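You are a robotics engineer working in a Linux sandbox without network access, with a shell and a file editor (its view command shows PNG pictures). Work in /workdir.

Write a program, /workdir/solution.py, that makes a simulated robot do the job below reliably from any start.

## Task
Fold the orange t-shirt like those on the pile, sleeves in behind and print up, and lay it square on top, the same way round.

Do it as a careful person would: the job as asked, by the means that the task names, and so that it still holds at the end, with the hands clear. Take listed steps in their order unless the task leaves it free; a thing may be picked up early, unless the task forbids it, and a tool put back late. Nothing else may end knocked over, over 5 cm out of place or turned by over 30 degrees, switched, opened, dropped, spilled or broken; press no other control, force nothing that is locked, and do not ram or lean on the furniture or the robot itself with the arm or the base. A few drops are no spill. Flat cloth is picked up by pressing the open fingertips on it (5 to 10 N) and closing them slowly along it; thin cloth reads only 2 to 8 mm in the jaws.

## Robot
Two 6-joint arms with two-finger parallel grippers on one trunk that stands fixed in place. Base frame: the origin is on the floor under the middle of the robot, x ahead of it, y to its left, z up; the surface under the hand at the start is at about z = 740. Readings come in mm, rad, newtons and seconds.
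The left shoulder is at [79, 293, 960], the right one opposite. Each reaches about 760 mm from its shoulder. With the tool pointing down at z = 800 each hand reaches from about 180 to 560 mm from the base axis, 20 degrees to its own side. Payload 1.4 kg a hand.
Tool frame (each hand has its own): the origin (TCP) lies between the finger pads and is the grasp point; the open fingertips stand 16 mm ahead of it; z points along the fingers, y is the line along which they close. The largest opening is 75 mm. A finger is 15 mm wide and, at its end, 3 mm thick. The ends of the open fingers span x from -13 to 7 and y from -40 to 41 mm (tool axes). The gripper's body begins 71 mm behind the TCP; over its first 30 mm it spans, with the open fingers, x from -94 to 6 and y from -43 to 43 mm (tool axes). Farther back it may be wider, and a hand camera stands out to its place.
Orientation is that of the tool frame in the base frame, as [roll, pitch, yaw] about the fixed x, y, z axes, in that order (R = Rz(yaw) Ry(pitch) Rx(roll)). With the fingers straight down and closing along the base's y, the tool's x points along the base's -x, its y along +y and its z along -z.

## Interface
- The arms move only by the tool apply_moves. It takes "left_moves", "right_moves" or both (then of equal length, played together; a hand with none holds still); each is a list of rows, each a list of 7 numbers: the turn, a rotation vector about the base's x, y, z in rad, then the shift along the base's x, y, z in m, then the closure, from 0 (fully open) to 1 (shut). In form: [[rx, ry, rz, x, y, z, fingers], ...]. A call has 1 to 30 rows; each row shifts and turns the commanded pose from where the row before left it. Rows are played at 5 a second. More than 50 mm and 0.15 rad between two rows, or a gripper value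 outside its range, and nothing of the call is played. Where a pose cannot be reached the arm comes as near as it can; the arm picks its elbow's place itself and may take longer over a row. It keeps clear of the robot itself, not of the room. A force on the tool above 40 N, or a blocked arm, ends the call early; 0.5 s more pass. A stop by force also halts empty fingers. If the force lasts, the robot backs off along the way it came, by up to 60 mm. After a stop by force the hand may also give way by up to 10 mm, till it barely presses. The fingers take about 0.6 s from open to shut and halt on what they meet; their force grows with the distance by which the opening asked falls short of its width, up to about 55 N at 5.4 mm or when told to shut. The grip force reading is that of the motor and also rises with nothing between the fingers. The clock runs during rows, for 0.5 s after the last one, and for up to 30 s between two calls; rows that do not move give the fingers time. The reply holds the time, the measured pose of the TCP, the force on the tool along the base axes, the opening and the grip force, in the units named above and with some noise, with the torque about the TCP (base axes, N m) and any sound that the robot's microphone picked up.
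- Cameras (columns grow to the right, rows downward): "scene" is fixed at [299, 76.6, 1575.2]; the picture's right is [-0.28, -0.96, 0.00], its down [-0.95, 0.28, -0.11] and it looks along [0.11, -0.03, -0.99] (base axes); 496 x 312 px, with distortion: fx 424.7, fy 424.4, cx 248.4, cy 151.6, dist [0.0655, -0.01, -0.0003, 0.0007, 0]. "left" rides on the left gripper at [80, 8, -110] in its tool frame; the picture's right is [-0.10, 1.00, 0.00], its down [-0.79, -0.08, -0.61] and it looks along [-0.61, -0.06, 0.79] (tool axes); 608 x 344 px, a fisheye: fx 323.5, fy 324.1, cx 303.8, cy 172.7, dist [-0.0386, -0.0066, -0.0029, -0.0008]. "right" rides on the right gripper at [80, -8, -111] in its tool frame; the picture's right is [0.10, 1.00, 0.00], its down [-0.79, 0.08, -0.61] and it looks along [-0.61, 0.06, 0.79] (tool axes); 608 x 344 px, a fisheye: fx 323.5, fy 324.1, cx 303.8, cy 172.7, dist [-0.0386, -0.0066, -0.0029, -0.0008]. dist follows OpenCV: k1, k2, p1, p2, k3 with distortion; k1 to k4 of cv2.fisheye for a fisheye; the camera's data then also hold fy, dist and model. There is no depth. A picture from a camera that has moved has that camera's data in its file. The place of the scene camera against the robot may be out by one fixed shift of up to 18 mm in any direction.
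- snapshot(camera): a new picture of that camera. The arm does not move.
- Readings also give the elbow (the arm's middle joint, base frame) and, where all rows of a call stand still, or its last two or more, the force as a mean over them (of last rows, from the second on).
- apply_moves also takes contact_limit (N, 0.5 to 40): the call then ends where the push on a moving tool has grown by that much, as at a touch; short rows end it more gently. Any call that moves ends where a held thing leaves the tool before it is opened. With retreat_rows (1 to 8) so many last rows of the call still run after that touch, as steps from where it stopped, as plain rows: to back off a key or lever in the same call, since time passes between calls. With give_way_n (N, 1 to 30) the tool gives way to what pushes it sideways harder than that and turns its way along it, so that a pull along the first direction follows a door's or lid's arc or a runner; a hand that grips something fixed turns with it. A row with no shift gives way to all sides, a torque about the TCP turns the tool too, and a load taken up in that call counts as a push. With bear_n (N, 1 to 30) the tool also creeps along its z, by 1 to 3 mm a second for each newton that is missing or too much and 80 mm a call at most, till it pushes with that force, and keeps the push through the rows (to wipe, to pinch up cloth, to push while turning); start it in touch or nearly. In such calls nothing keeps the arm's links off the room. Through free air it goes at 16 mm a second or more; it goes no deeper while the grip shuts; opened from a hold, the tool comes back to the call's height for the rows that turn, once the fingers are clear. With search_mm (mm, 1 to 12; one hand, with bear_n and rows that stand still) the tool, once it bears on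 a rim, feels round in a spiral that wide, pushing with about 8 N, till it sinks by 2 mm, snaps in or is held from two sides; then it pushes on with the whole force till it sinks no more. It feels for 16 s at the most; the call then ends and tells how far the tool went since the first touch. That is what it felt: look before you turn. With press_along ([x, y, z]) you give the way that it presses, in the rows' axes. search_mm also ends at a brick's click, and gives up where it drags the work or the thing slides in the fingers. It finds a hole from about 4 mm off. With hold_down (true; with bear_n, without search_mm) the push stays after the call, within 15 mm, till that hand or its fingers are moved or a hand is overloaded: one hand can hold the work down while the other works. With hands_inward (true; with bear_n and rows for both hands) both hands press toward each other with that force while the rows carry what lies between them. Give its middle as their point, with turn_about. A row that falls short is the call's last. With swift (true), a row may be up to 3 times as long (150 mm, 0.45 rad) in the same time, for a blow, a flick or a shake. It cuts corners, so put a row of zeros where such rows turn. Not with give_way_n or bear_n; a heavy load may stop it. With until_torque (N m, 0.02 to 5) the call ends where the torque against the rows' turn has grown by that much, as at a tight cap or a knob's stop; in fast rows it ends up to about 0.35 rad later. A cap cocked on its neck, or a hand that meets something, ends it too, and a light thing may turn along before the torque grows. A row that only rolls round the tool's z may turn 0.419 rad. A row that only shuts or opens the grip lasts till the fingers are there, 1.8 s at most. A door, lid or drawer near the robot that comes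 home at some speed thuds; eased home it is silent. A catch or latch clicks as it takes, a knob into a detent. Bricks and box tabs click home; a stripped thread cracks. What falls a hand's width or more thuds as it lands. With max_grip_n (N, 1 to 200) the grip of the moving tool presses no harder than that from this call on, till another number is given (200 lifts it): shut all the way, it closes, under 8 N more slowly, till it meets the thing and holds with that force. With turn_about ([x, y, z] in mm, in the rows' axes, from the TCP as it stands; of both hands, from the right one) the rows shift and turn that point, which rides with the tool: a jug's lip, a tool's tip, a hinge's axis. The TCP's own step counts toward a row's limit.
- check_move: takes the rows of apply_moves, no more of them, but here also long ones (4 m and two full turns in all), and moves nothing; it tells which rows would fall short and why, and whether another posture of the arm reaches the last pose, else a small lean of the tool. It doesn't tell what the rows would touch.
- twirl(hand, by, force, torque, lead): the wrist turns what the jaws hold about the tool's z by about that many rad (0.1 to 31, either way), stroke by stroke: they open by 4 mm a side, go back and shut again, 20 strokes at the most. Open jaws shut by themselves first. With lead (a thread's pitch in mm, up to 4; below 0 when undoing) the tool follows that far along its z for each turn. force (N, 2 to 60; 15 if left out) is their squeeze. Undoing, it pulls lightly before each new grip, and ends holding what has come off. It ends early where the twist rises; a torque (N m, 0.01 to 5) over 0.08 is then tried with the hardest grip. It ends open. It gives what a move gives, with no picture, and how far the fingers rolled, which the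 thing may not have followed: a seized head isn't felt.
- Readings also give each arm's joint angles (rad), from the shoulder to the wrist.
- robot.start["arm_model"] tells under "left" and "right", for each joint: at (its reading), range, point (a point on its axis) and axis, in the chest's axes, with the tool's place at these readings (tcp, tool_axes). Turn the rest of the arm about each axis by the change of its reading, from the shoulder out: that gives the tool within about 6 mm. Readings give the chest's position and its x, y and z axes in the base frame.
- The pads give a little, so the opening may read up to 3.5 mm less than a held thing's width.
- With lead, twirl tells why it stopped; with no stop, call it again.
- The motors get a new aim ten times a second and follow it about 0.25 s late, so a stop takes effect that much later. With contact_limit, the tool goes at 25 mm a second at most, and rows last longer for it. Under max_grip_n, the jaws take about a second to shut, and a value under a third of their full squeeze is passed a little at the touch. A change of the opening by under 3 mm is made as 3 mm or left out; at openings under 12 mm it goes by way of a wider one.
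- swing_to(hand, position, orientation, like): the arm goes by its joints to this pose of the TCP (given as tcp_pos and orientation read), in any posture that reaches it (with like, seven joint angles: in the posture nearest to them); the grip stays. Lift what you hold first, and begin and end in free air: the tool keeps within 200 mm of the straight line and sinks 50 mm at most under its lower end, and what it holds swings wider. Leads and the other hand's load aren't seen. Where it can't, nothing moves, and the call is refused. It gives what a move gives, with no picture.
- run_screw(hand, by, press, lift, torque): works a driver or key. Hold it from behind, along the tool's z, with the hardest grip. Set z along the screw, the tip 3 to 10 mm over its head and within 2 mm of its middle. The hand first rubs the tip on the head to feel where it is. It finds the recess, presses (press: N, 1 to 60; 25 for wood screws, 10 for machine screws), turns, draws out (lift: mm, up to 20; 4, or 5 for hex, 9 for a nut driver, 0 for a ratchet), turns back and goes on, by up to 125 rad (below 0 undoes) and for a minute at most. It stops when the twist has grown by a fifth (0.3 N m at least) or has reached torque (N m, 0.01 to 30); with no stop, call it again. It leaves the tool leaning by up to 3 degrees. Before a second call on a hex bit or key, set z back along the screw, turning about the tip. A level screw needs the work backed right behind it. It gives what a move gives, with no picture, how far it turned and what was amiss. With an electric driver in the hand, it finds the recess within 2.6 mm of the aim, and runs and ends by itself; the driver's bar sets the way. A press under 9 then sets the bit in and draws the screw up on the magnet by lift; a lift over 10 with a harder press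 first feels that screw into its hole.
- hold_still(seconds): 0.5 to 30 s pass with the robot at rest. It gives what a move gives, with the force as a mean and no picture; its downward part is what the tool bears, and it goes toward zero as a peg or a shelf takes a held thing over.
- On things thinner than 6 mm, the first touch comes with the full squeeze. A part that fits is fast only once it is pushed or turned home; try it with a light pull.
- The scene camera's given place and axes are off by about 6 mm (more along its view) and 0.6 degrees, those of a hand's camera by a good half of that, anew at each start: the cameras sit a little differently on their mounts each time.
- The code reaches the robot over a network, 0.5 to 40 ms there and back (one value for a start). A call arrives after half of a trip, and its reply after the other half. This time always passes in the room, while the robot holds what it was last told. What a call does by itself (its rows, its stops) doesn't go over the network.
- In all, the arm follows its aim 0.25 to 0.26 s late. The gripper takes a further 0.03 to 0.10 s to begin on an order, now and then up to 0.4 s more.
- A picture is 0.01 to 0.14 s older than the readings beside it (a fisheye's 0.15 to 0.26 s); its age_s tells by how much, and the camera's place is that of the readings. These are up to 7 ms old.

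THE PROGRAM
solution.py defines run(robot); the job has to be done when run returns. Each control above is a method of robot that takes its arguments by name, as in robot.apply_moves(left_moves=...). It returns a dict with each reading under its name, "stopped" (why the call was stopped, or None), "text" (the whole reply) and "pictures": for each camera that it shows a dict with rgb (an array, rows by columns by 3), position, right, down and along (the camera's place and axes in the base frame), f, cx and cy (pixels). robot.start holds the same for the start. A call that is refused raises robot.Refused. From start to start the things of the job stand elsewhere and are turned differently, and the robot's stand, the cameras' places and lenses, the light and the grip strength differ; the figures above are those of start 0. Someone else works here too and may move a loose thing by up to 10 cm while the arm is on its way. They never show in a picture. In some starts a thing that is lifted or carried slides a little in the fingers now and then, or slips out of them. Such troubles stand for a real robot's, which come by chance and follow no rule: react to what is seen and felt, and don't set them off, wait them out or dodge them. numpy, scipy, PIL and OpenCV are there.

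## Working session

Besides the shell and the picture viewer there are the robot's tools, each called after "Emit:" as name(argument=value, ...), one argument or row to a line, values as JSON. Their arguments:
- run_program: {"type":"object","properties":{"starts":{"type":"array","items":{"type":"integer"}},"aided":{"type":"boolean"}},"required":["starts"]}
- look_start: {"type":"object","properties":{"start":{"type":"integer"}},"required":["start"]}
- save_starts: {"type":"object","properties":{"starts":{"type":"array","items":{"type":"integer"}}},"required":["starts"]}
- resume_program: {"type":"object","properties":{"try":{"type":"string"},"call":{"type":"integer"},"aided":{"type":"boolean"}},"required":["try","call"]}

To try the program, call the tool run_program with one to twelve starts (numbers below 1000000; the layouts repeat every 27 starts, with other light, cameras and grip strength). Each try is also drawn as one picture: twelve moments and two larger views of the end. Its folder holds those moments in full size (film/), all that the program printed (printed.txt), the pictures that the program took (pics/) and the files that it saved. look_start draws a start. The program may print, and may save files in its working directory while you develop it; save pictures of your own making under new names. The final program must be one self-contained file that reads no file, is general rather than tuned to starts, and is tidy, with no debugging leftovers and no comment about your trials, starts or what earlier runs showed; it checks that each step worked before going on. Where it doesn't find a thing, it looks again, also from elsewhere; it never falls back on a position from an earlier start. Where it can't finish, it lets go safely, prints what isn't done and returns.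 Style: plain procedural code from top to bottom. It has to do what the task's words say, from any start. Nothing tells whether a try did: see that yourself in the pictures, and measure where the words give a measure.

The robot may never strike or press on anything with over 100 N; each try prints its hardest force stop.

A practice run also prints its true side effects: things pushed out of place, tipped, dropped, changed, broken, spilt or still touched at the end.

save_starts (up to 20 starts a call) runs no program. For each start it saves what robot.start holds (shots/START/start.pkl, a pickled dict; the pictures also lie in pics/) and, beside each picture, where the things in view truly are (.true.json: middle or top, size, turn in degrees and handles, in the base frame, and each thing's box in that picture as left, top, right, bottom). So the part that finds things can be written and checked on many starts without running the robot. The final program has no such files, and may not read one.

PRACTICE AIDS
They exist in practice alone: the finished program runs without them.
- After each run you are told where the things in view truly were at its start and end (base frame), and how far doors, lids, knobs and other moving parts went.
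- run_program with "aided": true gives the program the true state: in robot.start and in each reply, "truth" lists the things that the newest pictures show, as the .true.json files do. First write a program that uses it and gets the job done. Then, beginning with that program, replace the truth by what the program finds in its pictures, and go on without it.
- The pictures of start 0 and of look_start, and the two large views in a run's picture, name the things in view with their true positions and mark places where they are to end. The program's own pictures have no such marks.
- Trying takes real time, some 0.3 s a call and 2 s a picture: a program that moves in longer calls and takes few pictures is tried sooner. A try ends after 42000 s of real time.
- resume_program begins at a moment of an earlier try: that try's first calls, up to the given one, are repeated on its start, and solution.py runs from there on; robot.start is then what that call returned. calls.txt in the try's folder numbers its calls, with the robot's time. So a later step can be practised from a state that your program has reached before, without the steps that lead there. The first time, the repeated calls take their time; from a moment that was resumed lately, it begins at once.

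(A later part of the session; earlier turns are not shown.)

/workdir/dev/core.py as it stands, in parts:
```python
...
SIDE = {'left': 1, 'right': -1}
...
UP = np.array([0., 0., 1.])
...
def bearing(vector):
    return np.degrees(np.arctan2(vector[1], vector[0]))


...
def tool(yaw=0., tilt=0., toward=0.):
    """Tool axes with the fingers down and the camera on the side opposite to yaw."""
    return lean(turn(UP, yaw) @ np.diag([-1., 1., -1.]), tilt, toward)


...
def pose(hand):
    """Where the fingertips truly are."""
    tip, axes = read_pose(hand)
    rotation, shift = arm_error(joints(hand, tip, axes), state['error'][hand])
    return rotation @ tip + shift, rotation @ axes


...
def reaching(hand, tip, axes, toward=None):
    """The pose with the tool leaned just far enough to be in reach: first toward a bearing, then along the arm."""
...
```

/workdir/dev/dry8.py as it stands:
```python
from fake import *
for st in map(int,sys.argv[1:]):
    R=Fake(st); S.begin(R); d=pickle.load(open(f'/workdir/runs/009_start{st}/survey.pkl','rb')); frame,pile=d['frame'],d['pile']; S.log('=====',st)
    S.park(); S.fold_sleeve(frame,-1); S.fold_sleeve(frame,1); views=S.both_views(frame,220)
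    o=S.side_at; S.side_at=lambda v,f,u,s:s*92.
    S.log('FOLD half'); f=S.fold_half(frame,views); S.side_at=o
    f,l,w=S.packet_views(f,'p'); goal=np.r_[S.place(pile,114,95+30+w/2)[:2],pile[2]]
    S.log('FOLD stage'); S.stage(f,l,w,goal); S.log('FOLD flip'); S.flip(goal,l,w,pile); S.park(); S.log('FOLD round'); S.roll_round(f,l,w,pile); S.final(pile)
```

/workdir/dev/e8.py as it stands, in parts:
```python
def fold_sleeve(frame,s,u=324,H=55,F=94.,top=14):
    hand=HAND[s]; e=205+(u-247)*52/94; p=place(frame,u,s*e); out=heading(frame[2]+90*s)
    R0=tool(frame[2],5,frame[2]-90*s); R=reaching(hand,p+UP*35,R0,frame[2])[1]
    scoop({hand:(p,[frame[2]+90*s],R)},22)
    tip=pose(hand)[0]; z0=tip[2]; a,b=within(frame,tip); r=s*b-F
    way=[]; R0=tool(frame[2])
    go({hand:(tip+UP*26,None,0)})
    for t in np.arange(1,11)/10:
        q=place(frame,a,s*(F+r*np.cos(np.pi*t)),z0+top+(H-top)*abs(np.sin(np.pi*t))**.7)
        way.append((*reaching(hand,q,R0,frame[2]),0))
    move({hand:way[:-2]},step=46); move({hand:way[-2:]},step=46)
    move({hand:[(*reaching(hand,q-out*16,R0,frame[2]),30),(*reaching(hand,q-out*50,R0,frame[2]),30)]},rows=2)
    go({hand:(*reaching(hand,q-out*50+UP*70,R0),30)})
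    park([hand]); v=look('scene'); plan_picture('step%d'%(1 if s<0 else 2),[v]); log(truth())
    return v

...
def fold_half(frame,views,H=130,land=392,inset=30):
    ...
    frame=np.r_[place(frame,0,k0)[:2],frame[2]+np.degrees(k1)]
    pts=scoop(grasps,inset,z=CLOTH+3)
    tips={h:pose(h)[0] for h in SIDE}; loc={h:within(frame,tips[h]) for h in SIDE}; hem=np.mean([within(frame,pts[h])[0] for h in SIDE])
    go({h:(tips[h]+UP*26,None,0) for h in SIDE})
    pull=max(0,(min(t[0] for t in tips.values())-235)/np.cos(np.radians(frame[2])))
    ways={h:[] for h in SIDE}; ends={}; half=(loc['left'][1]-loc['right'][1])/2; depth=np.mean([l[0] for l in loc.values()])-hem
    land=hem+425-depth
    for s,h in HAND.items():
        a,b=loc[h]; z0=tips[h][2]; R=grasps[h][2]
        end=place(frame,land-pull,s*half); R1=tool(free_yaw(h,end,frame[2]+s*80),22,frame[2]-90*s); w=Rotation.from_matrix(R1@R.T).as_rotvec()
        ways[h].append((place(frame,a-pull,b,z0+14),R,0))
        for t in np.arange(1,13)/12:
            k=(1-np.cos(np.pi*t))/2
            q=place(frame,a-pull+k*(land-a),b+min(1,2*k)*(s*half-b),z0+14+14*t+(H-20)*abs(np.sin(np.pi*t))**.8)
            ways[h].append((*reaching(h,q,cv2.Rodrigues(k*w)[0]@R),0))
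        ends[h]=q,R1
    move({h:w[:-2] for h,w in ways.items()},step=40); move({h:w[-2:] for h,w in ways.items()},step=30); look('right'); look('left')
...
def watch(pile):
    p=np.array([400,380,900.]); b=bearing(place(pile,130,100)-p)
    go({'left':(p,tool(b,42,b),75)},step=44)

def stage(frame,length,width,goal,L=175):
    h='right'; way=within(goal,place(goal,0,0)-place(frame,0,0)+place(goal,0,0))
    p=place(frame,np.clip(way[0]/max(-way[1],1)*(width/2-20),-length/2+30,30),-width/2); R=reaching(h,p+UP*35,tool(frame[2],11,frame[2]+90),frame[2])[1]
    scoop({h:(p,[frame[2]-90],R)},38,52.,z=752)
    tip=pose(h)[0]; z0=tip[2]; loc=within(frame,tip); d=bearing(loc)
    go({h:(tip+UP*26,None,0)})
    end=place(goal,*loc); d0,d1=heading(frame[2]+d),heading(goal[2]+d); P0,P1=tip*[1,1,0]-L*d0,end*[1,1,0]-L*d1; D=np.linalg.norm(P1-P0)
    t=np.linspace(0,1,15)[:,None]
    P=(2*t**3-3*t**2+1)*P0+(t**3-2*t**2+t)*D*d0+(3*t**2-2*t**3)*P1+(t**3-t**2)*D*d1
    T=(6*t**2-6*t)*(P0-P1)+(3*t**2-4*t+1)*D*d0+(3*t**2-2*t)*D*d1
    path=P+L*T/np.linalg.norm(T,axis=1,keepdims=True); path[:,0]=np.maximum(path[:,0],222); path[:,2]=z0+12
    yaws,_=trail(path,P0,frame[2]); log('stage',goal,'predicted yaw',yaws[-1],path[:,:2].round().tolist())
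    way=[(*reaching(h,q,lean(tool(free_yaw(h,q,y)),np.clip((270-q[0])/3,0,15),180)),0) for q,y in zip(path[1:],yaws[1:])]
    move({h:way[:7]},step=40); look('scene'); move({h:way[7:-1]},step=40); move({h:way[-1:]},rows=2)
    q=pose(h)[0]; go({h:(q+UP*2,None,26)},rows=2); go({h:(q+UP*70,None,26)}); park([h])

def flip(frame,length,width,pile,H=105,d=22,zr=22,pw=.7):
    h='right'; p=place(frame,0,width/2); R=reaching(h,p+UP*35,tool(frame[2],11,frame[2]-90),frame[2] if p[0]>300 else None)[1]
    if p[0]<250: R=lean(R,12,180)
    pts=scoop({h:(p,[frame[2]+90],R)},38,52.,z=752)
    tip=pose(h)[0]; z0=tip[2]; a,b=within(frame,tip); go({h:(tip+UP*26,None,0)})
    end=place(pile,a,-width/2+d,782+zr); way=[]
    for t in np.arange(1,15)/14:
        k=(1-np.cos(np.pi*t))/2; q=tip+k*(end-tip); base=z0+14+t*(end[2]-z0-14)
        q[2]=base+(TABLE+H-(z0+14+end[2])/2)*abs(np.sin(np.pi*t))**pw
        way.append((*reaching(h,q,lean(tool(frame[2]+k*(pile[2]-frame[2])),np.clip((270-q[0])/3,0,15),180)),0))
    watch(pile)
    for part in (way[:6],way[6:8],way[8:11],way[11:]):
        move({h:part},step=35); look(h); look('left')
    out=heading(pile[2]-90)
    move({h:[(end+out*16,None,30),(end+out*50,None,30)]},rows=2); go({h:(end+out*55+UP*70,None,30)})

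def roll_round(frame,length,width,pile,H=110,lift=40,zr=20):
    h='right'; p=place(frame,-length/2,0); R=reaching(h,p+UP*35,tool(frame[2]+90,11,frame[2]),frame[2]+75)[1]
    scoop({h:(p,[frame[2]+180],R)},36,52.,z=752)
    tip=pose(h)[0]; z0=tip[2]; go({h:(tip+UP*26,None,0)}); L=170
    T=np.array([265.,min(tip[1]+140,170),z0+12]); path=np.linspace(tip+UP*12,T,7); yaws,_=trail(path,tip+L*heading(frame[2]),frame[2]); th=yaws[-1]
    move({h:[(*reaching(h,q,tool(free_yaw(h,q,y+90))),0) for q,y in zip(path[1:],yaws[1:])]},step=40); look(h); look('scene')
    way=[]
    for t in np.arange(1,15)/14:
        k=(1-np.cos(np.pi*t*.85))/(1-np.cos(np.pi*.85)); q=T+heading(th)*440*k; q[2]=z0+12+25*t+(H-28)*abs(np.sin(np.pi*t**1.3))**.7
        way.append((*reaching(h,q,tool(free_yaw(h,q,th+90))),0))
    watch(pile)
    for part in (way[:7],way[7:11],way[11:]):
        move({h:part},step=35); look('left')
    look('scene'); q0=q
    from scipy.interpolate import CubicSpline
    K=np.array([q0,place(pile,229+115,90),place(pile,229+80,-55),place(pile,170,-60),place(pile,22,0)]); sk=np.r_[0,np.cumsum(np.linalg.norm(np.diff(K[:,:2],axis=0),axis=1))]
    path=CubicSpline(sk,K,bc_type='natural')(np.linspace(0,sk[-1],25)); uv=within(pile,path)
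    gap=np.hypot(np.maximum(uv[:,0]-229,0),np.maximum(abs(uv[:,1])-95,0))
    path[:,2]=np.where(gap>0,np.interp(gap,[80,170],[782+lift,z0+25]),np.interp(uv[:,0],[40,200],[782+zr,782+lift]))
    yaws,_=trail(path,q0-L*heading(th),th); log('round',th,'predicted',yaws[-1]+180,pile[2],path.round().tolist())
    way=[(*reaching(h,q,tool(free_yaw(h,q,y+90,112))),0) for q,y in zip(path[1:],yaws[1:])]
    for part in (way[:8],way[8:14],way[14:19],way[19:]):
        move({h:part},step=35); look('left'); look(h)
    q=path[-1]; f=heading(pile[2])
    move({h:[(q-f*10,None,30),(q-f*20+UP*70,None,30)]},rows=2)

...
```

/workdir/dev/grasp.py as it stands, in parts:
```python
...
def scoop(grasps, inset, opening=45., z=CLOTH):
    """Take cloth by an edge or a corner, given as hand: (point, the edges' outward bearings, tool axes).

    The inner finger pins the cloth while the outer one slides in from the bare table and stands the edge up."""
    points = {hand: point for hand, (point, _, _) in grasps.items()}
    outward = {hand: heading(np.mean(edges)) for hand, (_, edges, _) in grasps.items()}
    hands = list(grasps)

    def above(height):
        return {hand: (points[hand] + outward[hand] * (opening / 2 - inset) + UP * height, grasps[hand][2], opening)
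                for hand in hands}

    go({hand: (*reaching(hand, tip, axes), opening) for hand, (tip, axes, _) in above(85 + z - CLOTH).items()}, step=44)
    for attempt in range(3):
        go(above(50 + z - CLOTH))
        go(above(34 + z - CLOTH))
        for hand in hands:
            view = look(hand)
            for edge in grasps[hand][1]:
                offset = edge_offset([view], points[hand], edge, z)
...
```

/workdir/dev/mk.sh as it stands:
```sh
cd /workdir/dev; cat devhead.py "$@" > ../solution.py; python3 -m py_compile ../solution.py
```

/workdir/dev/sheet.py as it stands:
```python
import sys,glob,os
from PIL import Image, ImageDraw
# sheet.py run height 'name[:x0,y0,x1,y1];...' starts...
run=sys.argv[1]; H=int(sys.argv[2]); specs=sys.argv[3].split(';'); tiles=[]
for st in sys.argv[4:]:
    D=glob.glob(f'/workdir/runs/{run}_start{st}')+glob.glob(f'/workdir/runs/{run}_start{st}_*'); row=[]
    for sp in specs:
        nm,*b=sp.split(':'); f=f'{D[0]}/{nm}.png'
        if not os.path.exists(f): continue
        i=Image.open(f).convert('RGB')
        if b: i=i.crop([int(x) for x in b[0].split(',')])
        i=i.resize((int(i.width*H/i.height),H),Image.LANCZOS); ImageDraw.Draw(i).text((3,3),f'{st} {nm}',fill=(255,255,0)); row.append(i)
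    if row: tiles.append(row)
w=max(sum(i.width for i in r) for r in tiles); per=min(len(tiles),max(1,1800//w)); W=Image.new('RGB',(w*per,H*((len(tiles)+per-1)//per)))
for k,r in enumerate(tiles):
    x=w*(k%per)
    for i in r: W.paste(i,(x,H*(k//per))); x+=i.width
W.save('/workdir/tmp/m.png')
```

```bash
cd /workdir/dev; python3 - <<'E'
s=open('grasp.py').read()
s=s.replace("""    hands = list(grasps)

    def above(height):
        return {hand: (points[hand] + outward[hand] * (opening / 2 - inset) + UP * height, grasps[hand][2], opening)
                for hand in hands}
""","""    hands, tools = list(grasps), {}
    for hand, (point, edges, axes) in grasps.items():
        across = np.cross(UP, outward[hand])
        across *= np.sign(across @ (point - [60, 300 * SIDE[hand], 0]))
        tools[hand] = reaching(hand, point - outward[hand] * inset, axes, bearing(across))[1]

    def above(height):
        return {hand: (points[hand] + outward[hand] * (opening / 2 - inset) + UP * height, tools[hand], opening)
                for hand in hands}
""")
open('grasp.py','w').write(s)
s=open('e8.py').read()
s=s.replace("R0=tool(frame[2],5,frame[2]-90*s); R=reaching(hand,p+UP*35,R0,frame[2])[1]","R=tool(frame[2],5,frame[2]-90*s)")
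s=s.replace("R=reaching(h,p+UP*35,tool(frame[2],11,frame[2]+90),frame[2])[1]","R=tool(frame[2],11,frame[2]+90)")
s=s.replace("R=reaching(h,p+UP*35,tool(frame[2],11,frame[2]-90),frame[2] if p[0]>300 else None)[1]","R=tool(frame[2],11,frame[2]-90)")
s=s.replace("R=reaching(h,p+UP*35,tool(frame[2]+90,11,frame[2]),frame[2]+75)[1]","R=tool(frame[2]+90,11,frame[2])")
s=s.replace("tool(b,42,b)","tool(b+22,42,b)").replace("a,b=loc[h]; z0=tips[h][2]; R=grasps[h][2]","a,b=loc[h]; z0=tips[h][2]; R=pose(h)[1]")
open('e8.py','w').write(s)
E
sh mk.sh core.py grasp.py e8.py; rm -f ../tmp/dry/log.txt; python3 dry8.py 0 4 8 12 13 11 6 1 9; grep -E "=====|FOLD|\?\?" ../tmp/dry/log.txt | grep -v "^ c" | cut -c1-130 | awk '/\?\?/{n++; if(n>2) next} !/\?\?/{n=0} {print}' | grep -v FOLD
```

```text
===== 0
===== 4
   ?? limit right [458. -25. 816.] q6 60 span 506
   ?? limit right [458. -25. 799.] q6 60 span 521
===== 8
===== 12
   ?? limit left [642. 266. 790.] q6 10 span 503
   ?? limit right [533. -69. 799.] q6 36 span 514
   ?? limit right [533. -69. 783.] q6 36 span 512
===== 13
   ?? limit right [ 583. -347.  790.] q6 20 span 508
   ?? limit right [ 583. -347.  774.] q6 20 span 505
   ?? limit left [200. -56. 836.] q6 84 span 355
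   ?? limit left [193. -98. 828.] q6 89 span 376
===== 11
   ?? limit left [582. 359. 790.] q6 18 span 503
   ?? limit right [535. -58. 816.] q6 46 span 504
   ?? limit right [535. -58. 799.] q6 46 span 518
===== 6
===== 1
===== 9
```

Emit:
run_program(
  starts=[0,1,3,4,6,7,8,9,10,11,12,13],
  aided=true,
)

```text
start 0: the program ran to its end; ended at 155 s after 138 calls; force stops 0; side effects: none; picture: runs/010_start0/film.png
truly, at the start (base frame, mm): orange t-shirt middle [529.0, -1.0, 742.0], its own corners (two of the hem, then the upper outer ends) [[313.0, -188.0, 742.0], [284.0, 144.0, 742.0], [621.0, 260.0, 743.0], [666.0, -243.0, 743.0]], the middle of its top edge [731.0, 17.0, 742.0], 100% lying open
truly, at the end (base frame, mm): orange t-shirt middle [335.0, -437.0, 777.0], its own corners (two of the hem, then the upper outer ends) [[462.0, -349.0, 794.0], [434.0, -470.0, 786.0], [358.0, -393.0, 786.0], [345.0, -451.0, 790.0]], the middle of its top edge [415.0, -427.0, 798.0], 25% lying open; folded orange t-shirt middle [453.0, -450.0, 771.0], turned -69.0 degrees; folded orange t-shirt middle [462.0, -435.0, 750.0], turned -93.0 degrees

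start 1: the program ran to its end; ended at 140 s after 125 calls; force stops 0; side effects: none; picture: runs/010_start1/film.png
truly, at the start (base frame, mm): orange t-shirt middle [456.0, -15.0, 742.0], its own corners (two of the hem, then the upper outer ends) [[227.0, -185.0, 742.0], [222.0, 148.0, 742.0], [567.0, 239.0, 743.0], [574.0, -266.0, 743.0]], the middle of its top edge [659.0, -12.0, 742.0], 100% lying open; folded orange t-shirt middle [452.0, -388.0, 771.0], turned -83.0 degrees; folded orange t-shirt middle [464.0, -379.0, 750.0], turned -86.0 degrees
truly, at the end (base frame, mm): orange t-shirt middle [414.0, -413.0, 794.0], its own corners (two of the hem, then the upper outer ends) [[529.0, -346.0, 796.0], [534.0, -480.0, 775.0], [420.0, -361.0, 801.0], [431.0, -431.0, 791.0]], the middle of its top edge [520.0, -407.0, 791.0], 26% lying open; folded orange t-shirt middle [444.0, -387.0, 771.0], turned -85.0 degrees; folded orange t-shirt middle [463.0, -379.0, 750.0], turned -86.0 degrees

start 3: the program ran to its end; ended at 152 s after 138 calls; force stops 0; side effects: none; picture: runs/010_start3/film.png
truly, at the start (base frame, mm): orange t-shirt middle [475.0, -42.0, 742.0], its own corners (two of the hem, then the upper outer ends) [[223.0, -175.0, 742.0], [268.0, 155.0, 742.0], [623.0, 193.0, 743.0], [554.0, -307.0, 743.0]], the middle of its top edge [676.0, -69.0, 742.0], 100% lying open; folded orange t-shirt middle [448.0, -455.0, 771.0], turned -102.0 degrees; folded orange t-shirt middle [458.0, -456.0, 750.0], turned -105.0 degrees
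truly, at the end (base frame, mm): orange t-shirt middle [335.0, -432.0, 775.0], its own corners (two of the hem, then the upper outer ends) [[498.0, -351.0, 777.0], [431.0, -520.0, 803.0], [358.0, -390.0, 790.0], [333.0, -437.0, 787.0]], the middle of its top edge [408.0, -446.0, 788.0], 30% lying open; folded orange t-shirt middle [446.0, -464.0, 771.0], turned -86.0 degrees; folded orange t-shirt middle [458.0, -456.0, 750.0], turned -105.0 degrees

start 4: the program ran to its end; ended at 157 s after 138 calls; force stops 0; side effects: pressed tee is still touched; picture: runs/010_start4/film.png
truly, at the start (base frame, mm): orange t-shirt middle [440.0, 63.0, 742.0], its own corners (two of the hem, then the upper outer ends) [[203.0, -96.0, 742.0], [214.0, 237.0, 742.0], [563.0, 312.0, 743.0], [547.0, -193.0, 743.0]], the middle of its top edge [643.0, 57.0, 742.0], 100% lying open; folded orange t-shirt middle [333.0, -307.0, 771.0], turned -114.0 degrees; folded orange t-shirt middle [342.0, -303.0, 750.0], turned -117.0 degrees
truly, at the end (base frame, mm): orange t-shirt middle [223.0, -244.0, 777.0], its own corners (two of the hem, then the upper outer ends) [[384.0, -215.0, 777.0], [299.0, -288.0, 799.0], [246.0, -201.0, 782.0], [216.0, -243.0, 782.0]], the middle of its top edge [294.0, -260.0, 805.0], 21% lying open; folded orange t-shirt middle [330.0, -320.0, 771.0], turned -91.0 degrees; folded orange t-shirt middle [342.0, -303.0, 750.0], turned -117.0 degrees

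start 6: the program ran to its end; ended at 142 s after 125 calls; force stops 0; side effects: none; picture: runs/010_start6/film.png
truly, at the start (base frame, mm): orange t-shirt middle [473.0, 43.0, 742.0], its own corners (two of the hem, then the upper outer ends) [[268.0, -156.0, 742.0], [220.0, 174.0, 742.0], [550.0, 309.0, 743.0], [624.0, -190.0, 743.0]], the middle of its top edge [674.0, 73.0, 742.0], 100% lying open; folded orange t-shirt middle [395.0, -462.0, 771.0], turned -58.0 degrees; folded orange t-shirt middle [401.0, -457.0, 750.0], turned -61.0 degrees
truly, at the end (base frame, mm): orange t-shirt middle [374.0, -471.0, 796.0], its own corners (two of the hem, then the upper outer ends) [[430.0, -372.0, 789.0], [488.0, -443.0, 788.0], [355.0, -424.0, 799.0], [393.0, -453.0, 795.0]], the middle of its top edge [466.0, -422.0, 797.0], 25% lying open; folded orange t-shirt middle [395.0, -462.0, 771.0], turned -58.0 degrees; folded orange t-shirt middle [400.0, -457.0, 750.0], turned -61.0 degrees

start 7: the program ran to its end; ended at 156 s after 138 calls; force stops 0; side effects: none; picture: runs/010_start7/film.png
truly, at the start (base frame, mm): orange t-shirt middle [524.0, 19.0, 742.0], its own corners (two of the hem, then the upper outer ends) [[275.0, -120.0, 742.0], [313.0, 211.0, 742.0], [667.0, 257.0, 743.0], [610.0, -244.0, 743.0]], the middle of its top edge [726.0, -4.0, 742.0], 100% lying open; folded orange t-shirt middle [420.0, -399.0, 771.0], turned -101.0 degrees; folded orange t-shirt middle [430.0, -401.0, 750.0], turned -103.0 degrees
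truly, at the end (base frame, mm): orange t-shirt middle [301.0, -386.0, 777.0], its own corners (two of the hem, then the upper outer ends) [[436.0, -332.0, 789.0], [409.0, -447.0, 804.0], [322.0, -342.0, 796.0], [302.0, -420.0, 788.0]], the middle of its top edge [379.0, -371.0, 794.0], 27% lying open; folded orange t-shirt middle [419.0, -399.0, 771.0], turned -99.0 degrees; folded orange t-shirt middle [430.0, -401.0, 750.0], turned -103.0 degrees

start 8: the program ran to its end; ended at 143 s after 125 calls; force stops 0; side effects: none; picture: runs/010_start8/film.png
truly, at the start (base frame, mm): orange t-shirt middle [449.0, 44.0, 742.0], its own corners (two of the hem, then the upper outer ends) [[194.0, -84.0, 742.0], [246.0, 245.0, 742.0], [602.0, 276.0, 743.0], [523.0, -223.0, 743.0]], the middle of its top edge [649.0, 13.0, 742.0], 100% lying open; folded orange t-shirt middle [354.0, -437.0, 771.0], turned -69.0 degrees
truly, at the end (base frame, mm): orange t-shirt middle [341.0, -475.0, 791.0], its own corners (two of the hem, then the upper outer ends) [[430.0, -348.0, 797.0], [456.0, -510.0, 756.0], [339.0, -419.0, 797.0], [358.0, -506.0, 795.0]], the middle of its top edge [449.0, -475.0, 789.0], 28% lying open; folded orange t-shirt middle [354.0, -437.0, 771.0], turned -69.0 degrees; folded orange t-shirt middle [362.0, -428.0, 750.0], turned -72.0 degrees

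start 9: the program ran to its end; ended at 144 s after 125 calls; force stops 0; side effects: none; picture: runs/010_start9/film.png
truly, at the start (base frame, mm): orange t-shirt middle [486.0, 3.0, 742.0], its own corners (two of the hem, then the upper outer ends) [[311.0, -223.0, 742.0], [217.0, 97.0, 742.0], [524.0, 277.0, 743.0], [668.0, -207.0, 743.0]], the middle of its top edge [680.0, 60.0, 742.0], 100% lying open; folded orange t-shirt middle [433.0, -415.0, 771.0], turned -73.0 degrees; folded orange t-shirt middle [442.0, -404.0, 750.0], turned -76.0 degrees
truly, at the end (base frame, mm): orange t-shirt middle [427.0, -451.0, 791.0], its own corners (two of the hem, then the upper outer ends) [[524.0, -376.0, 790.0], [558.0, -518.0, 751.0], [432.0, -401.0, 805.0], [452.0, -481.0, 791.0]], the middle of its top edge [528.0, -427.0, 791.0], 27% lying open; folded orange t-shirt middle [433.0, -415.0, 771.0], turned -73.0 degrees; folded orange t-shirt middle [442.0, -404.0, 750.0], turned -76.0 degrees

start 10: the program ran to its end; ended at 160 s after 147 calls; force stops 0; side effects: none; picture: runs/010_start10/film.png
truly, at the start (base frame, mm): orange t-shirt middle [513.0, 11.0, 742.0], its own corners (two of the hem, then the upper outer ends) [[337.0, -214.0, 742.0], [244.0, 106.0, 742.0], [553.0, 285.0, 743.0], [693.0, -200.0, 743.0]], the middle of its top edge [708.0, 67.0, 742.0], 100% lying open; folded orange t-shirt middle [450.0, -448.0, 771.0], turned -98.0 degrees; folded orange t-shirt middle [460.0, -452.0, 750.0], turned -101.0 degrees
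truly, at the end (base frame, mm): orange t-shirt middle [335.0, -436.0, 777.0], its own corners (two of the hem, then the upper outer ends) [[469.0, -353.0, 799.0], [442.0, -497.0, 800.0], [349.0, -403.0, 788.0], [327.0, -456.0, 778.0]], the middle of its top edge [410.0, -428.0, 788.0], 28% lying open; folded orange t-shirt middle [448.0, -454.0, 771.0], turned -89.0 degrees; folded orange t-shirt middle [460.0, -452.0, 750.0], turned -100.0 degrees

start 11: the program ran to its end; ended at 160 s after 138 calls; force stops 1, the hardest at 40 N; side effects: none; picture: runs/010_start11/film.png
truly, at the start (base frame, mm): orange t-shirt middle [453.0, 130.0, 742.0], its own corners (two of the hem, then the upper outer ends) [[197.0, 4.0, 742.0], [252.0, 333.0, 742.0], [608.0, 360.0, 743.0], [524.0, -138.0, 743.0]], the middle of its top edge [653.0, 96.0, 742.0], 100% lying open; folded orange t-shirt middle [461.0, -357.0, 771.0], turned -104.0 degrees; folded orange t-shirt middle [470.0, -357.0, 750.0], turned -107.0 degrees
truly, at the end (base frame, mm): orange t-shirt middle [343.0, -326.0, 774.0], its own corners (two of the hem, then the upper outer ends) [[469.0, -267.0, 777.0], [448.0, -346.0, 794.0], [344.0, -273.0, 776.0], [343.0, -332.0, 790.0]], the middle of its top edge [416.0, -300.0, 798.0], 24% lying open; folded orange t-shirt middle [465.0, -376.0, 771.0], turned -74.0 degrees; folded orange t-shirt middle [470.0, -358.0, 750.0], turned -107.0 degrees

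start 12: the program ran to its end; ended at 158 s after 138 calls; force stops 0; side effects: none; picture: runs/010_start12/film.png
truly, at the start (base frame, mm): orange t-shirt middle [496.0, 42.0, 742.0], its own corners (two of the hem, then the upper outer ends) [[235.0, -74.0, 742.0], [303.0, 252.0, 742.0], [660.0, 266.0, 743.0], [557.0, -229.0, 743.0]], the middle of its top edge [695.0, 1.0, 742.0], 100% lying open; folded orange t-shirt middle [501.0, -375.0, 771.0], turned -96.0 degrees; folded orange t-shirt middle [511.0, -378.0, 750.0], turned -99.0 degrees
truly, at the end (base frame, mm): orange t-shirt middle [377.0, -366.0, 774.0], its own corners (two of the hem, then the upper outer ends) [[493.0, -297.0, 786.0], [478.0, -388.0, 799.0], [385.0, -322.0, 781.0], [383.0, -370.0, 790.0]], the middle of its top edge [453.0, -329.0, 795.0], 25% lying open; folded orange t-shirt middle [505.0, -396.0, 771.0], turned -65.0 degrees; folded orange t-shirt middle [510.0, -379.0, 750.0], turned -94.0 degrees

start 13: the program ran to its end; ended at 144 s after 125 calls; force stops 0; side effects: none; picture: runs/010_start13/film.png
truly, at the start (base frame, mm): orange t-shirt middle [438.0, -129.0, 742.0], its own corners (two of the hem, then the upper outer ends) [[251.0, -344.0, 742.0], [175.0, -19.0, 742.0], [492.0, 143.0, 743.0], [607.0, -348.0, 743.0]], the middle of its top edge [635.0, -82.0, 742.0], 100% lying open; folded orange t-shirt middle [382.0, -509.0, 771.0], turned -82.0 degrees; folded orange t-shirt middle [394.0, -499.0, 750.0], turned -85.0 degrees
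truly, at the end (base frame, mm): orange t-shirt middle [351.0, -533.0, 794.0], its own corners (two of the hem, then the upper outer ends) [[484.0, -501.0, 788.0], [445.0, -603.0, 754.0], [362.0, -481.0, 796.0], [343.0, -560.0, 792.0]], the middle of its top edge [451.0, -556.0, 791.0], 24% lying open; folded orange t-shirt middle [366.0, -505.0, 771.0], turned -85.0 degrees; folded orange t-shirt middle [391.0, -499.0, 750.0], turned -86.0 degrees
```

```bash
cd /workdir/dev; python3 sheet.py 010 290 'packet:400,0,800,400;staged:400,0,800,400;final' 0 3 4 7 10 11 12 && cp ../tmp/m.png ../tmp/m1.png; python3 sheet.py 010 400 'packet:400,0,800,400;final' 1 6 8 9 13; cd ..; for s in 0 1 3 4 6 7 8 9 10 11 12 13; do echo "== $s"; grep -E "held|MEASURE|RESULT|!!|^refit|^profile" runs/010_start$s/log.txt | cut -c1-150 | tr '\n' ';' | sed 's/   held //g'; echo; done
```

```text
== 0
right 20 1.8;refit [300.5 -21.4   4.6] [302.1 -23.2   4.9] 1.0;left 16 2.0;profile [83.4 84.1 84.4 84.2 83.2 82.9] [ -91.5  -93.1  -96.9  -97.9  -98.8 -114.8] width [174.9 177.2 181.3 182.1 182.  197.7];left 28 3.2;right 27 3.2;MEASURE [567.4 -12.6   4.2] 223 207 0.76;right 30 7.0;MEASURE [ 448.4 -193.8    1.7] 227 184 0.8;right 30 6.2;RESULT corners [[-88.0, -85.0], [96.0, -76.0], [118.0, 108.0], [-26.0, 92.0]] neck [78. 11.] top 825.0;
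== 1
right 17 2.6;refit [230.1 -16.5   0.7] [232.9 -20.1   1.6] 1.0;left 15 2.2;profile [99.2 98.5 97.9 95.7 93.2 91.3] [ -91.6  -91.4  -92.3  -93.7  -97.2 -100.3] width [190.7 189.8 190.2 189.4 190.4 191.6];left 29 4.2;right 28 3.8;MEASURE [570.  -23.5   0.8] 222 216 0.96;right 37 6.1;RESULT corners [[3.0, 77.0], [-18.0, -103.0], [186.0, -119.0], [198.0, 55.0]] neck [180. -27.] top 828.0;
== 3
right 19 2.5;refit [241.9  -9.3  -8. ] [254.8 -17.1  -0.4] 0.7947019867549668;left 15 2.3;profile [101.   92.7  84.6  71.1  65.   58.3] [ -92.5  -96.3 -102.7 -111.7 -119.9 -126.3] width [193.5 189.1 187.3 182.9 184.9 184.6];left 27 3.4;right 30 4.3;MEASURE [580.6 -31.6  -7.8] 221 209 0.82;right 36 6.8;MEASURE [ 488.  -228.    -2.9] 220 199 0.8;right 27 5.0;RESULT corners [[-100.0, -75.0], [105.0, -111.0], [142.0, 112.0], [-31.0, 98.0]] neck [74.  0.] top 815.0;
== 4
right 19 2.2;refit [207.2  70.6  -2. ] [223.5  63.4   6. ] 0.8439716312056738;left 18 2.2;profile [98.  95.9 89.4 85.5 84.8 84.2] [ -97.7  -95.7  -97.9  -97.7 -100.1  -99.8] width [195.7 191.5 187.3 183.1 184.9 183.9];left 26 2.7;right 27 3.4;MEASURE [576.9  85.    6.1] 219 202 0.83;right 38 4.5;MEASURE [439.2 -65.  -18. ] 219 194 0.8;   !! right hand OOR: row 2 (row 2: the arm can't take that pose from this posture; short by 7.0 mm and 0.035 rad);   !! right hand OOR: row 1 (row 1: the arm can't take that pose from this posture; short by 17.0 mm and 0.035 rad);   !! right hand OOR: row 2 (row 2: the arm can't take that pose from this posture; short by 22.0 mm and 0.017 rad);right 39 4.8;   !! right hand OOR: row 2 (row 2: the arm would meet the robot's body; short by 6.0 mm and 0.0 rad);   !! right hand OOR: row 1 (row 1: the arm would meet the robot's body; short by 16.0 mm and 0.0 rad);   !! right hand OOR: row 1 (row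 1: the arm would meet the robot's body; short by 29.0 mm and 0.0 rad);RESULT corners [[-89.0, -8.0], [106.0, -47.0], [124.0, 105.0], [-26.0, 106.0]] neck [60. 27.] top 822.0;
== 6
right 18 1.9;refit [249.6  10.3   7.9] [252.7   5.7   8.3] 0.9142857142857143;left 18 2.4;profile [89.  87.8 87.2 86.3 85.  83.1] [-81.2 -81.4 -91.  -93.5 -98.5 -99.3] width [170.2 169.3 178.1 179.8 183.5 182.4];left 28 2.9;right 30 3.1;MEASURE [571.3  43.4   8.3] 218 195 0.73;right 38 4.6;RESULT corners [[13.0, 86.0], [8.0, -77.0], [216.0, -61.0], [181.0, 94.0]] neck [196.  -4.] top 830.0;
== 7
right 18 2.1;refit [293.1  43.2  -6.7] [301.2  36.4  -1.8] 0.7910447761194029;left 19 1.9;profile [94.6 95.4 96.  94.  91.  91.7] [-74.2 -77.4 -81.2 -86.6 -93.9 -96.5] width [168.8 172.8 177.3 180.6 184.9 188.1];left 27 4.3;right 32 3.8;MEASURE [572.7  27.5  -1.7] 219 198 0.75;right 34 6.1;MEASURE [ 458.6 -154.7   -2.9] 216 185 0.88;right 26 6.5;RESULT corners [[-91.0, -95.0], [118.0, -95.0], [122.0, 89.0], [-24.0, 85.0]] neck [69. 20.] top 829.0;
== 8
right 19 2.0;refit [213.   84.2  -9. ] [223.2  75.9  -5. ] 0.7948717948717948;left 13 2.3;profile [101.2  98.3  92.5  85.5  87.   97.4] [-91.2 -88.2 -84.3 -80.4 -79.4 -79.3] width [192.4 186.5 176.8 166.  166.3 176.7];left 28 3.5;right 30 3.9;MEASURE [570.3  47.4  -4.6] 216 201 0.74;right 35 4.7;RESULT corners [[24.0, 74.0], [-10.0, -102.0], [188.0, -116.0], [217.0, 74.0]] neck [190. -70.] top 827.0;
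== 9
right 16 1.6;refit [257.  -62.1  16.6] [259.8 -64.2  16.9] 0.9897959183673469;left 19 2.3;profile [96.3 91.6 85.5 77.4 67.4 60.5] [ -93.8  -98.7 -109.6 -118.6 -121.8    nan] width [190.2 190.3 195.1 196.  189.2   nan];left 25 3.1;right 27 3.1;MEASURE [585.9 -14.2  12.1] 216 221 0.85;right 36 4.3;   !! left hand OOR: row 14 (row 14: joint 4 at its end (1 is at the shoulder); short by 4.0 mm and 0.052 rad);RESULT corners [[22.0, 65.0], [6.0, -118.0], [205.0, -138.0], [216.0, 31.0]] neck [202. -39.] top 827.0;
== 10
right 16 1.8;refit [280.4 -52.7  16.3] [283.7 -55.6  16.2] 0.864516129032258;left 19 2.1;profile [93.8 86.1 76.8 64.5 51.4  nan] [ -83.  -101.4 -119.2 -132.6 -132.7    nan] width [176.8 187.5 196.  197.2 184.1   nan];left 26 2.9;right 28 4.4;MEASURE [592.  -28.3   7.8] 224 220 0.77;right 37 0.0;right 37 4.7;MEASURE [ 492.3 -187.3  -10.3] 223 188 0.79;right 33 6.2;RESULT corners [[-90.0, -93.0], [115.0, -93.0], [123.0, 111.0], [-25.0, 86.0]] neck [72. 14.] top 822.0;
== 11
right 18 2.0;refit [219.9 171.3 -10. ] [233.9 161.9  -4. ] 0.7973856209150327;left 12 1.8;profile [ 95.1  96.2  94.8  94.8  97.5 100.8] [-78.3 -78.  -80.7 -81.5 -79.7 -86.6] width [173.3 174.3 175.5 176.3 177.2 187.4];left 26 2.8;right 28 5.6;MEASURE [586.3 140.3   2.7] 218 199 0.67;   !! stopped in row 2 (right hand): the force on the tool passed its limit at 40 N (the readings are from after the stop); the commanded pose is now ;right 28 4.8;MEASURE [ 499.4 -123.5    4.1] 215 184 0.81;right 36 6.2;RESULT corners [[-82.0, -96.0], [113.0, -54.0], [108.0, 112.0], [-31.0, 110.0]] neck [57. 44.] top 817.0;
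== 12
right 16 2.0;refit [274.1  89.6 -11.8] [288.7  79.1  -5.1] 0.8618421052631579;left 18 1.7;profile [ 92.8  93.2  93.3  97.1 100.3 105.4] [-77.4 -80.2 -80.2 -80.7 -84.  -87.4] width [170.2 173.4 173.5 177.8 184.3 192.8];left 26 3.2;right 32 3.8;MEASURE [568.4  55.5  -4. ] 221 190 0.82;right 37 6.1;MEASURE [ 506.7 -136.5   13. ] 220 193 0.71;right 29 6.4;RESULT corners [[-85.0, -100.0], [112.0, -73.0], [102.0, 94.0], [-31.0, 98.0]] neck [62. 41.] top 820.0;
== 13
right 11 1.8;refit [ 208.6 -183.4   13.8] [ 210.4 -185.8   13.2] 0.9937888198757764;left 19 2.2;profile [88.1 81.6 73.4 67.4 57.9 54.5] [ -88.9  -98.1 -106.  -113.3 -122.  -139.7] width [177.  179.7 179.4 180.7 179.9 194.1];left 27 3.6;right 29 4.2;MEASURE [ 572.5 -130.6    6.5] 223 207 0.77;right 40 6.2;RESULT corners [[-23.0, -67.0], [169.0, -122.0], [225.0, 21.0], [37.0, 90.0]] neck [176. -56.] top 830.0;
```

View /workdir/tmp/m1.png

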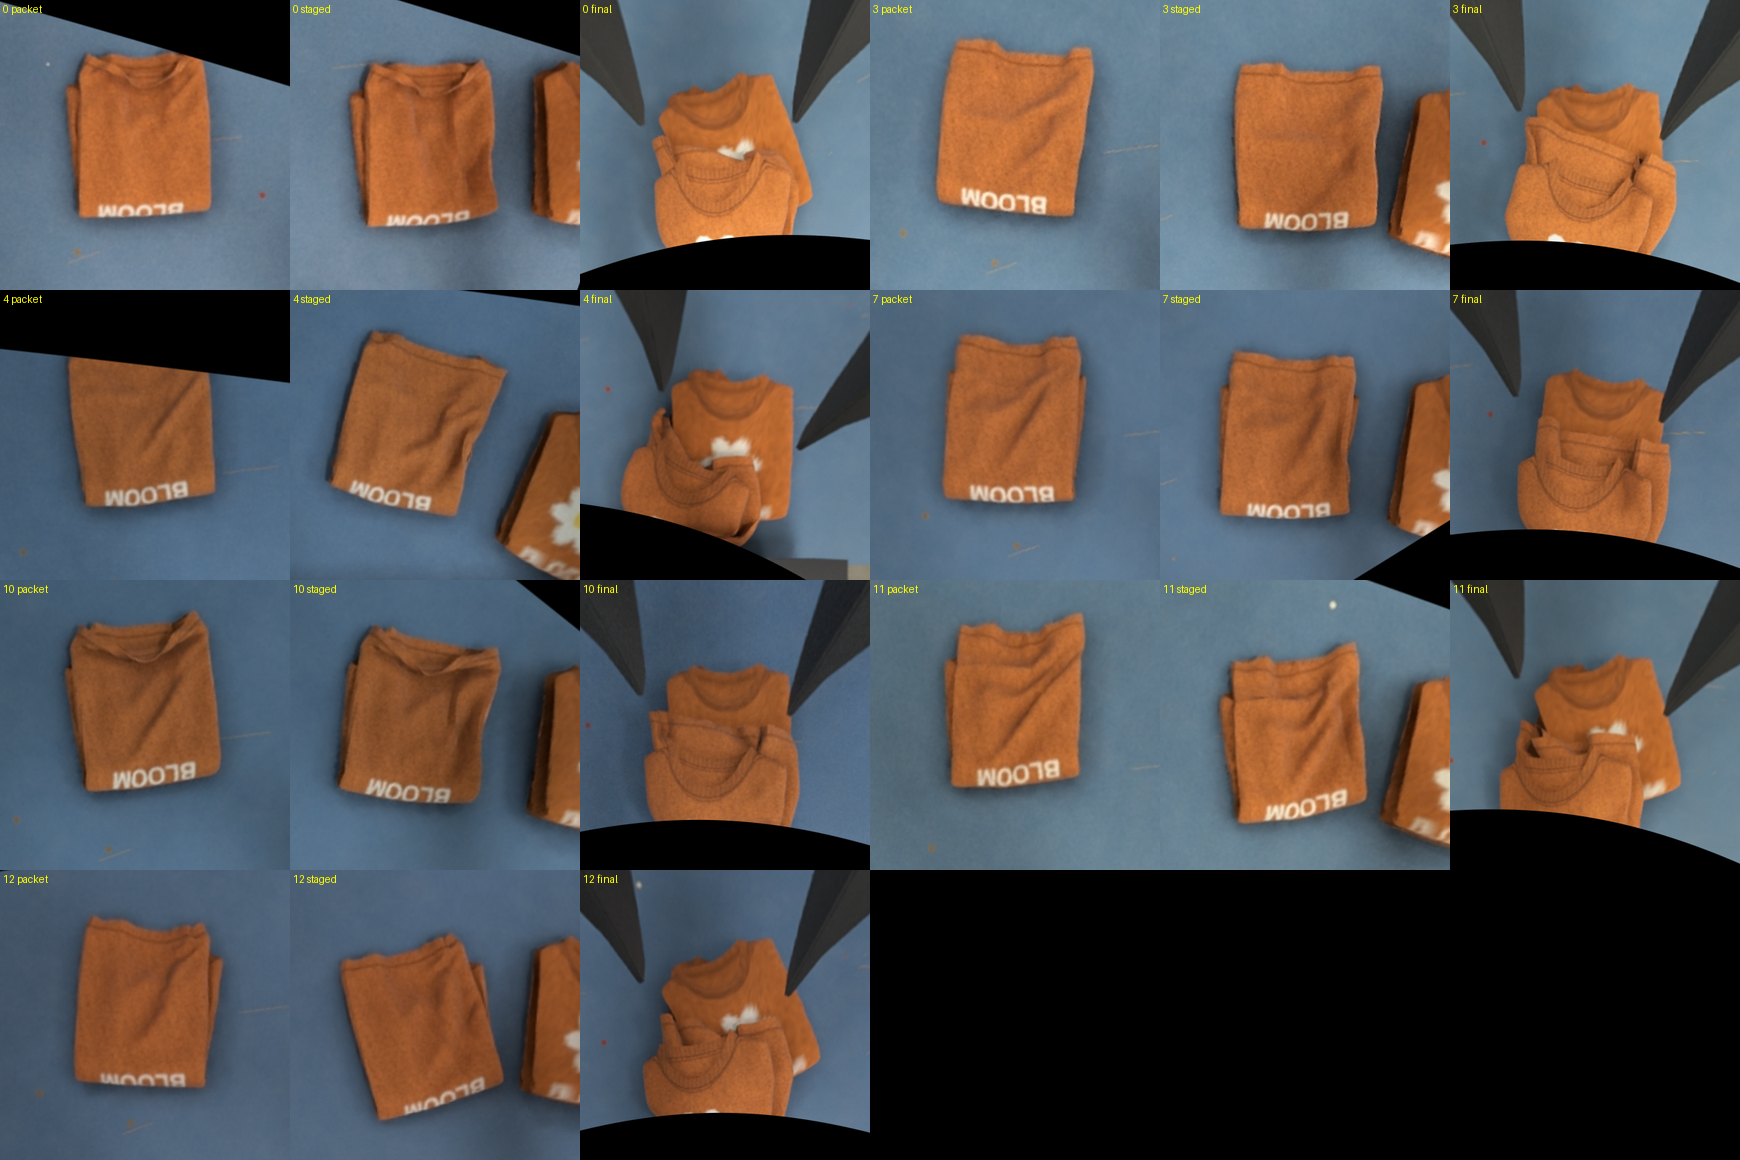

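View /workdir/tmp/m.png

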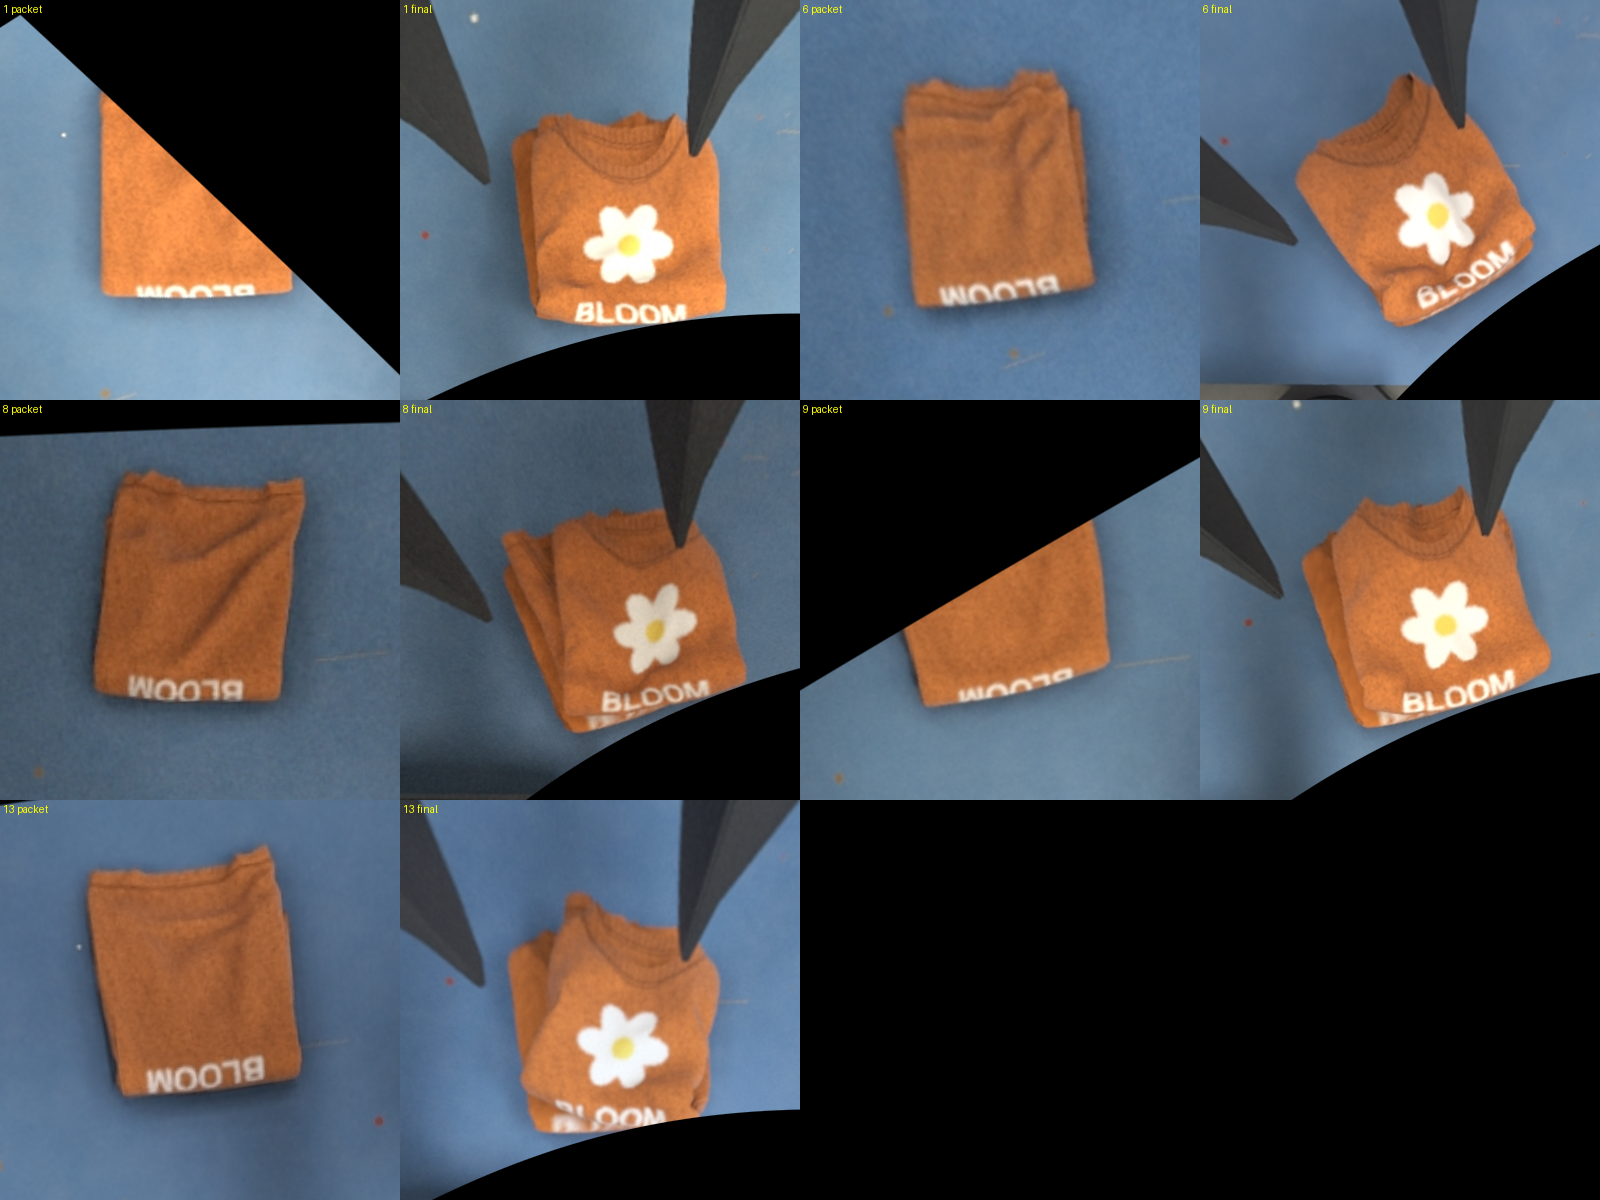

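```bash
cd /workdir/dev; awk '/FOLD round/{f=1} f{print}' ../runs/010_start6/log.txt | cut -c1-150; grep snapshot ../runs/010_start6/calls.txt | tail -18 | awk '{printf "%s ",$1}'; ls ../runs/010_start6/pics | grep png | tail -18 | tr '\n' ' '
```

```text
FOLD round {'H': 90, 'lift': 25}
 c88 scoop t=106/1028 |r [471  25 841] e=[-2 -4  7] re=1 tilt=19 op=53.0
 c89 scoop t=108/1029 |r [475  31 804] e=[2 2 5] re=0 tilt=19 op=53.0
 c90 scoop t=108/1030 |r [474  30 782] e=[ 1  1 -1] re=0 tilt=18 op=53.0
   offset right 8.564618691875769
 c92 scoop t=109/1040 |r [467  27 751] e=[ 2 -1 -1] re=0 tilt=19 op=53.0
 c93 scoop t=110/1077 |r [468  28 747] e=[ 1  1 -4] re=0 tilt=19 op=53.0
 c95 scoop t=113/1149 |r [492  40 747] e=[0 8 0] re=1 tilt=20 op=4.6
   held right 38 4.6
 c97 roll_round t=113/1178 |r [490  38 749] e=[ -2  -2 -24] re=1 tilt=19 op=4.6
 c98 roll_round t=116/1266 |r [266 161 761] e=[ 1 -9  2] re=1 tilt=12 op=4.3
 c101 watch t=120/1370 |l [396 380 901] e=[-4  0  1] re=1 tilt=41 op=74.9
 c102 roll_round t=122/1434 |r [418 106 816] e=[-14   0 -16] re=3 tilt=21 op=4.3
 c104 roll_round t=124/1493 |r [594  51 849] e=[ 3  6 20] re=2 tilt=44 op=4.3
 c106 roll_round t=126/1532 |r [675  12 779] e=[-1  0 -5] re=1 tilt=56 op=4.3
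round -21.022745310736433 predicted 32.63237566185333 32.0 [[676.0, 12.0, 772.0], [650.0, -15.0, 772.0], [626.0, -42.0, 772.0], [603.0, -69.0, 772.0],
 c109 roll_round t=130/1660 |r [ 541 -211  774] e=[ 6 -1 -8] re=2 tilt=8 op=4.1
 c112 roll_round t=132/1709 |r [ 585 -392  799] e=[-5  1 -5] re=2 tilt=18 op=4.1
 c115 roll_round t=134/1779 |r [ 482 -485  815] e=[11 -1  9] re=3 tilt=3 op=3.8
 c118 roll_round t=136/1826 |r [ 315 -511  800] e=[-1  0 -2] re=1 tilt=1 op=3.8
 c121 roll_round t=138/1846 |r [ 298 -520  871] e=[-1  2 -1] re=2 tilt=1 op=29.8
 c123 look_at t=141/1851 |r [ 298 -505  996] e=[-3 -7  0] re=1 tilt=6 op=74.9
{'name': 'orange t-shirt', 'centre': [374.0, -471.0, 796.0], 'corners': [[264.0, -443.0, 811.0], [346.0, -584.0, 820.0], [514.0, -460.0, 788.0], [402.
RESULT corners [[13.0, 86.0], [8.0, -77.0], [216.0, -61.0], [181.0, 94.0]] neck [196.  -4.] top 830.0
94 96 99 100 103 105 107 108 110 111 113 114 116 117 119 120 122 125 110_right.png 112_right.png 116_right.png 117_scene.png 120_left.png 123_left.png 125_left.png 126_scene.png 128_left.png 129_right.png 131_left.png 132_right.png 135_left.png 136_right.png 138_left.png 139_right.png 141_left.png 145_right.png 
```

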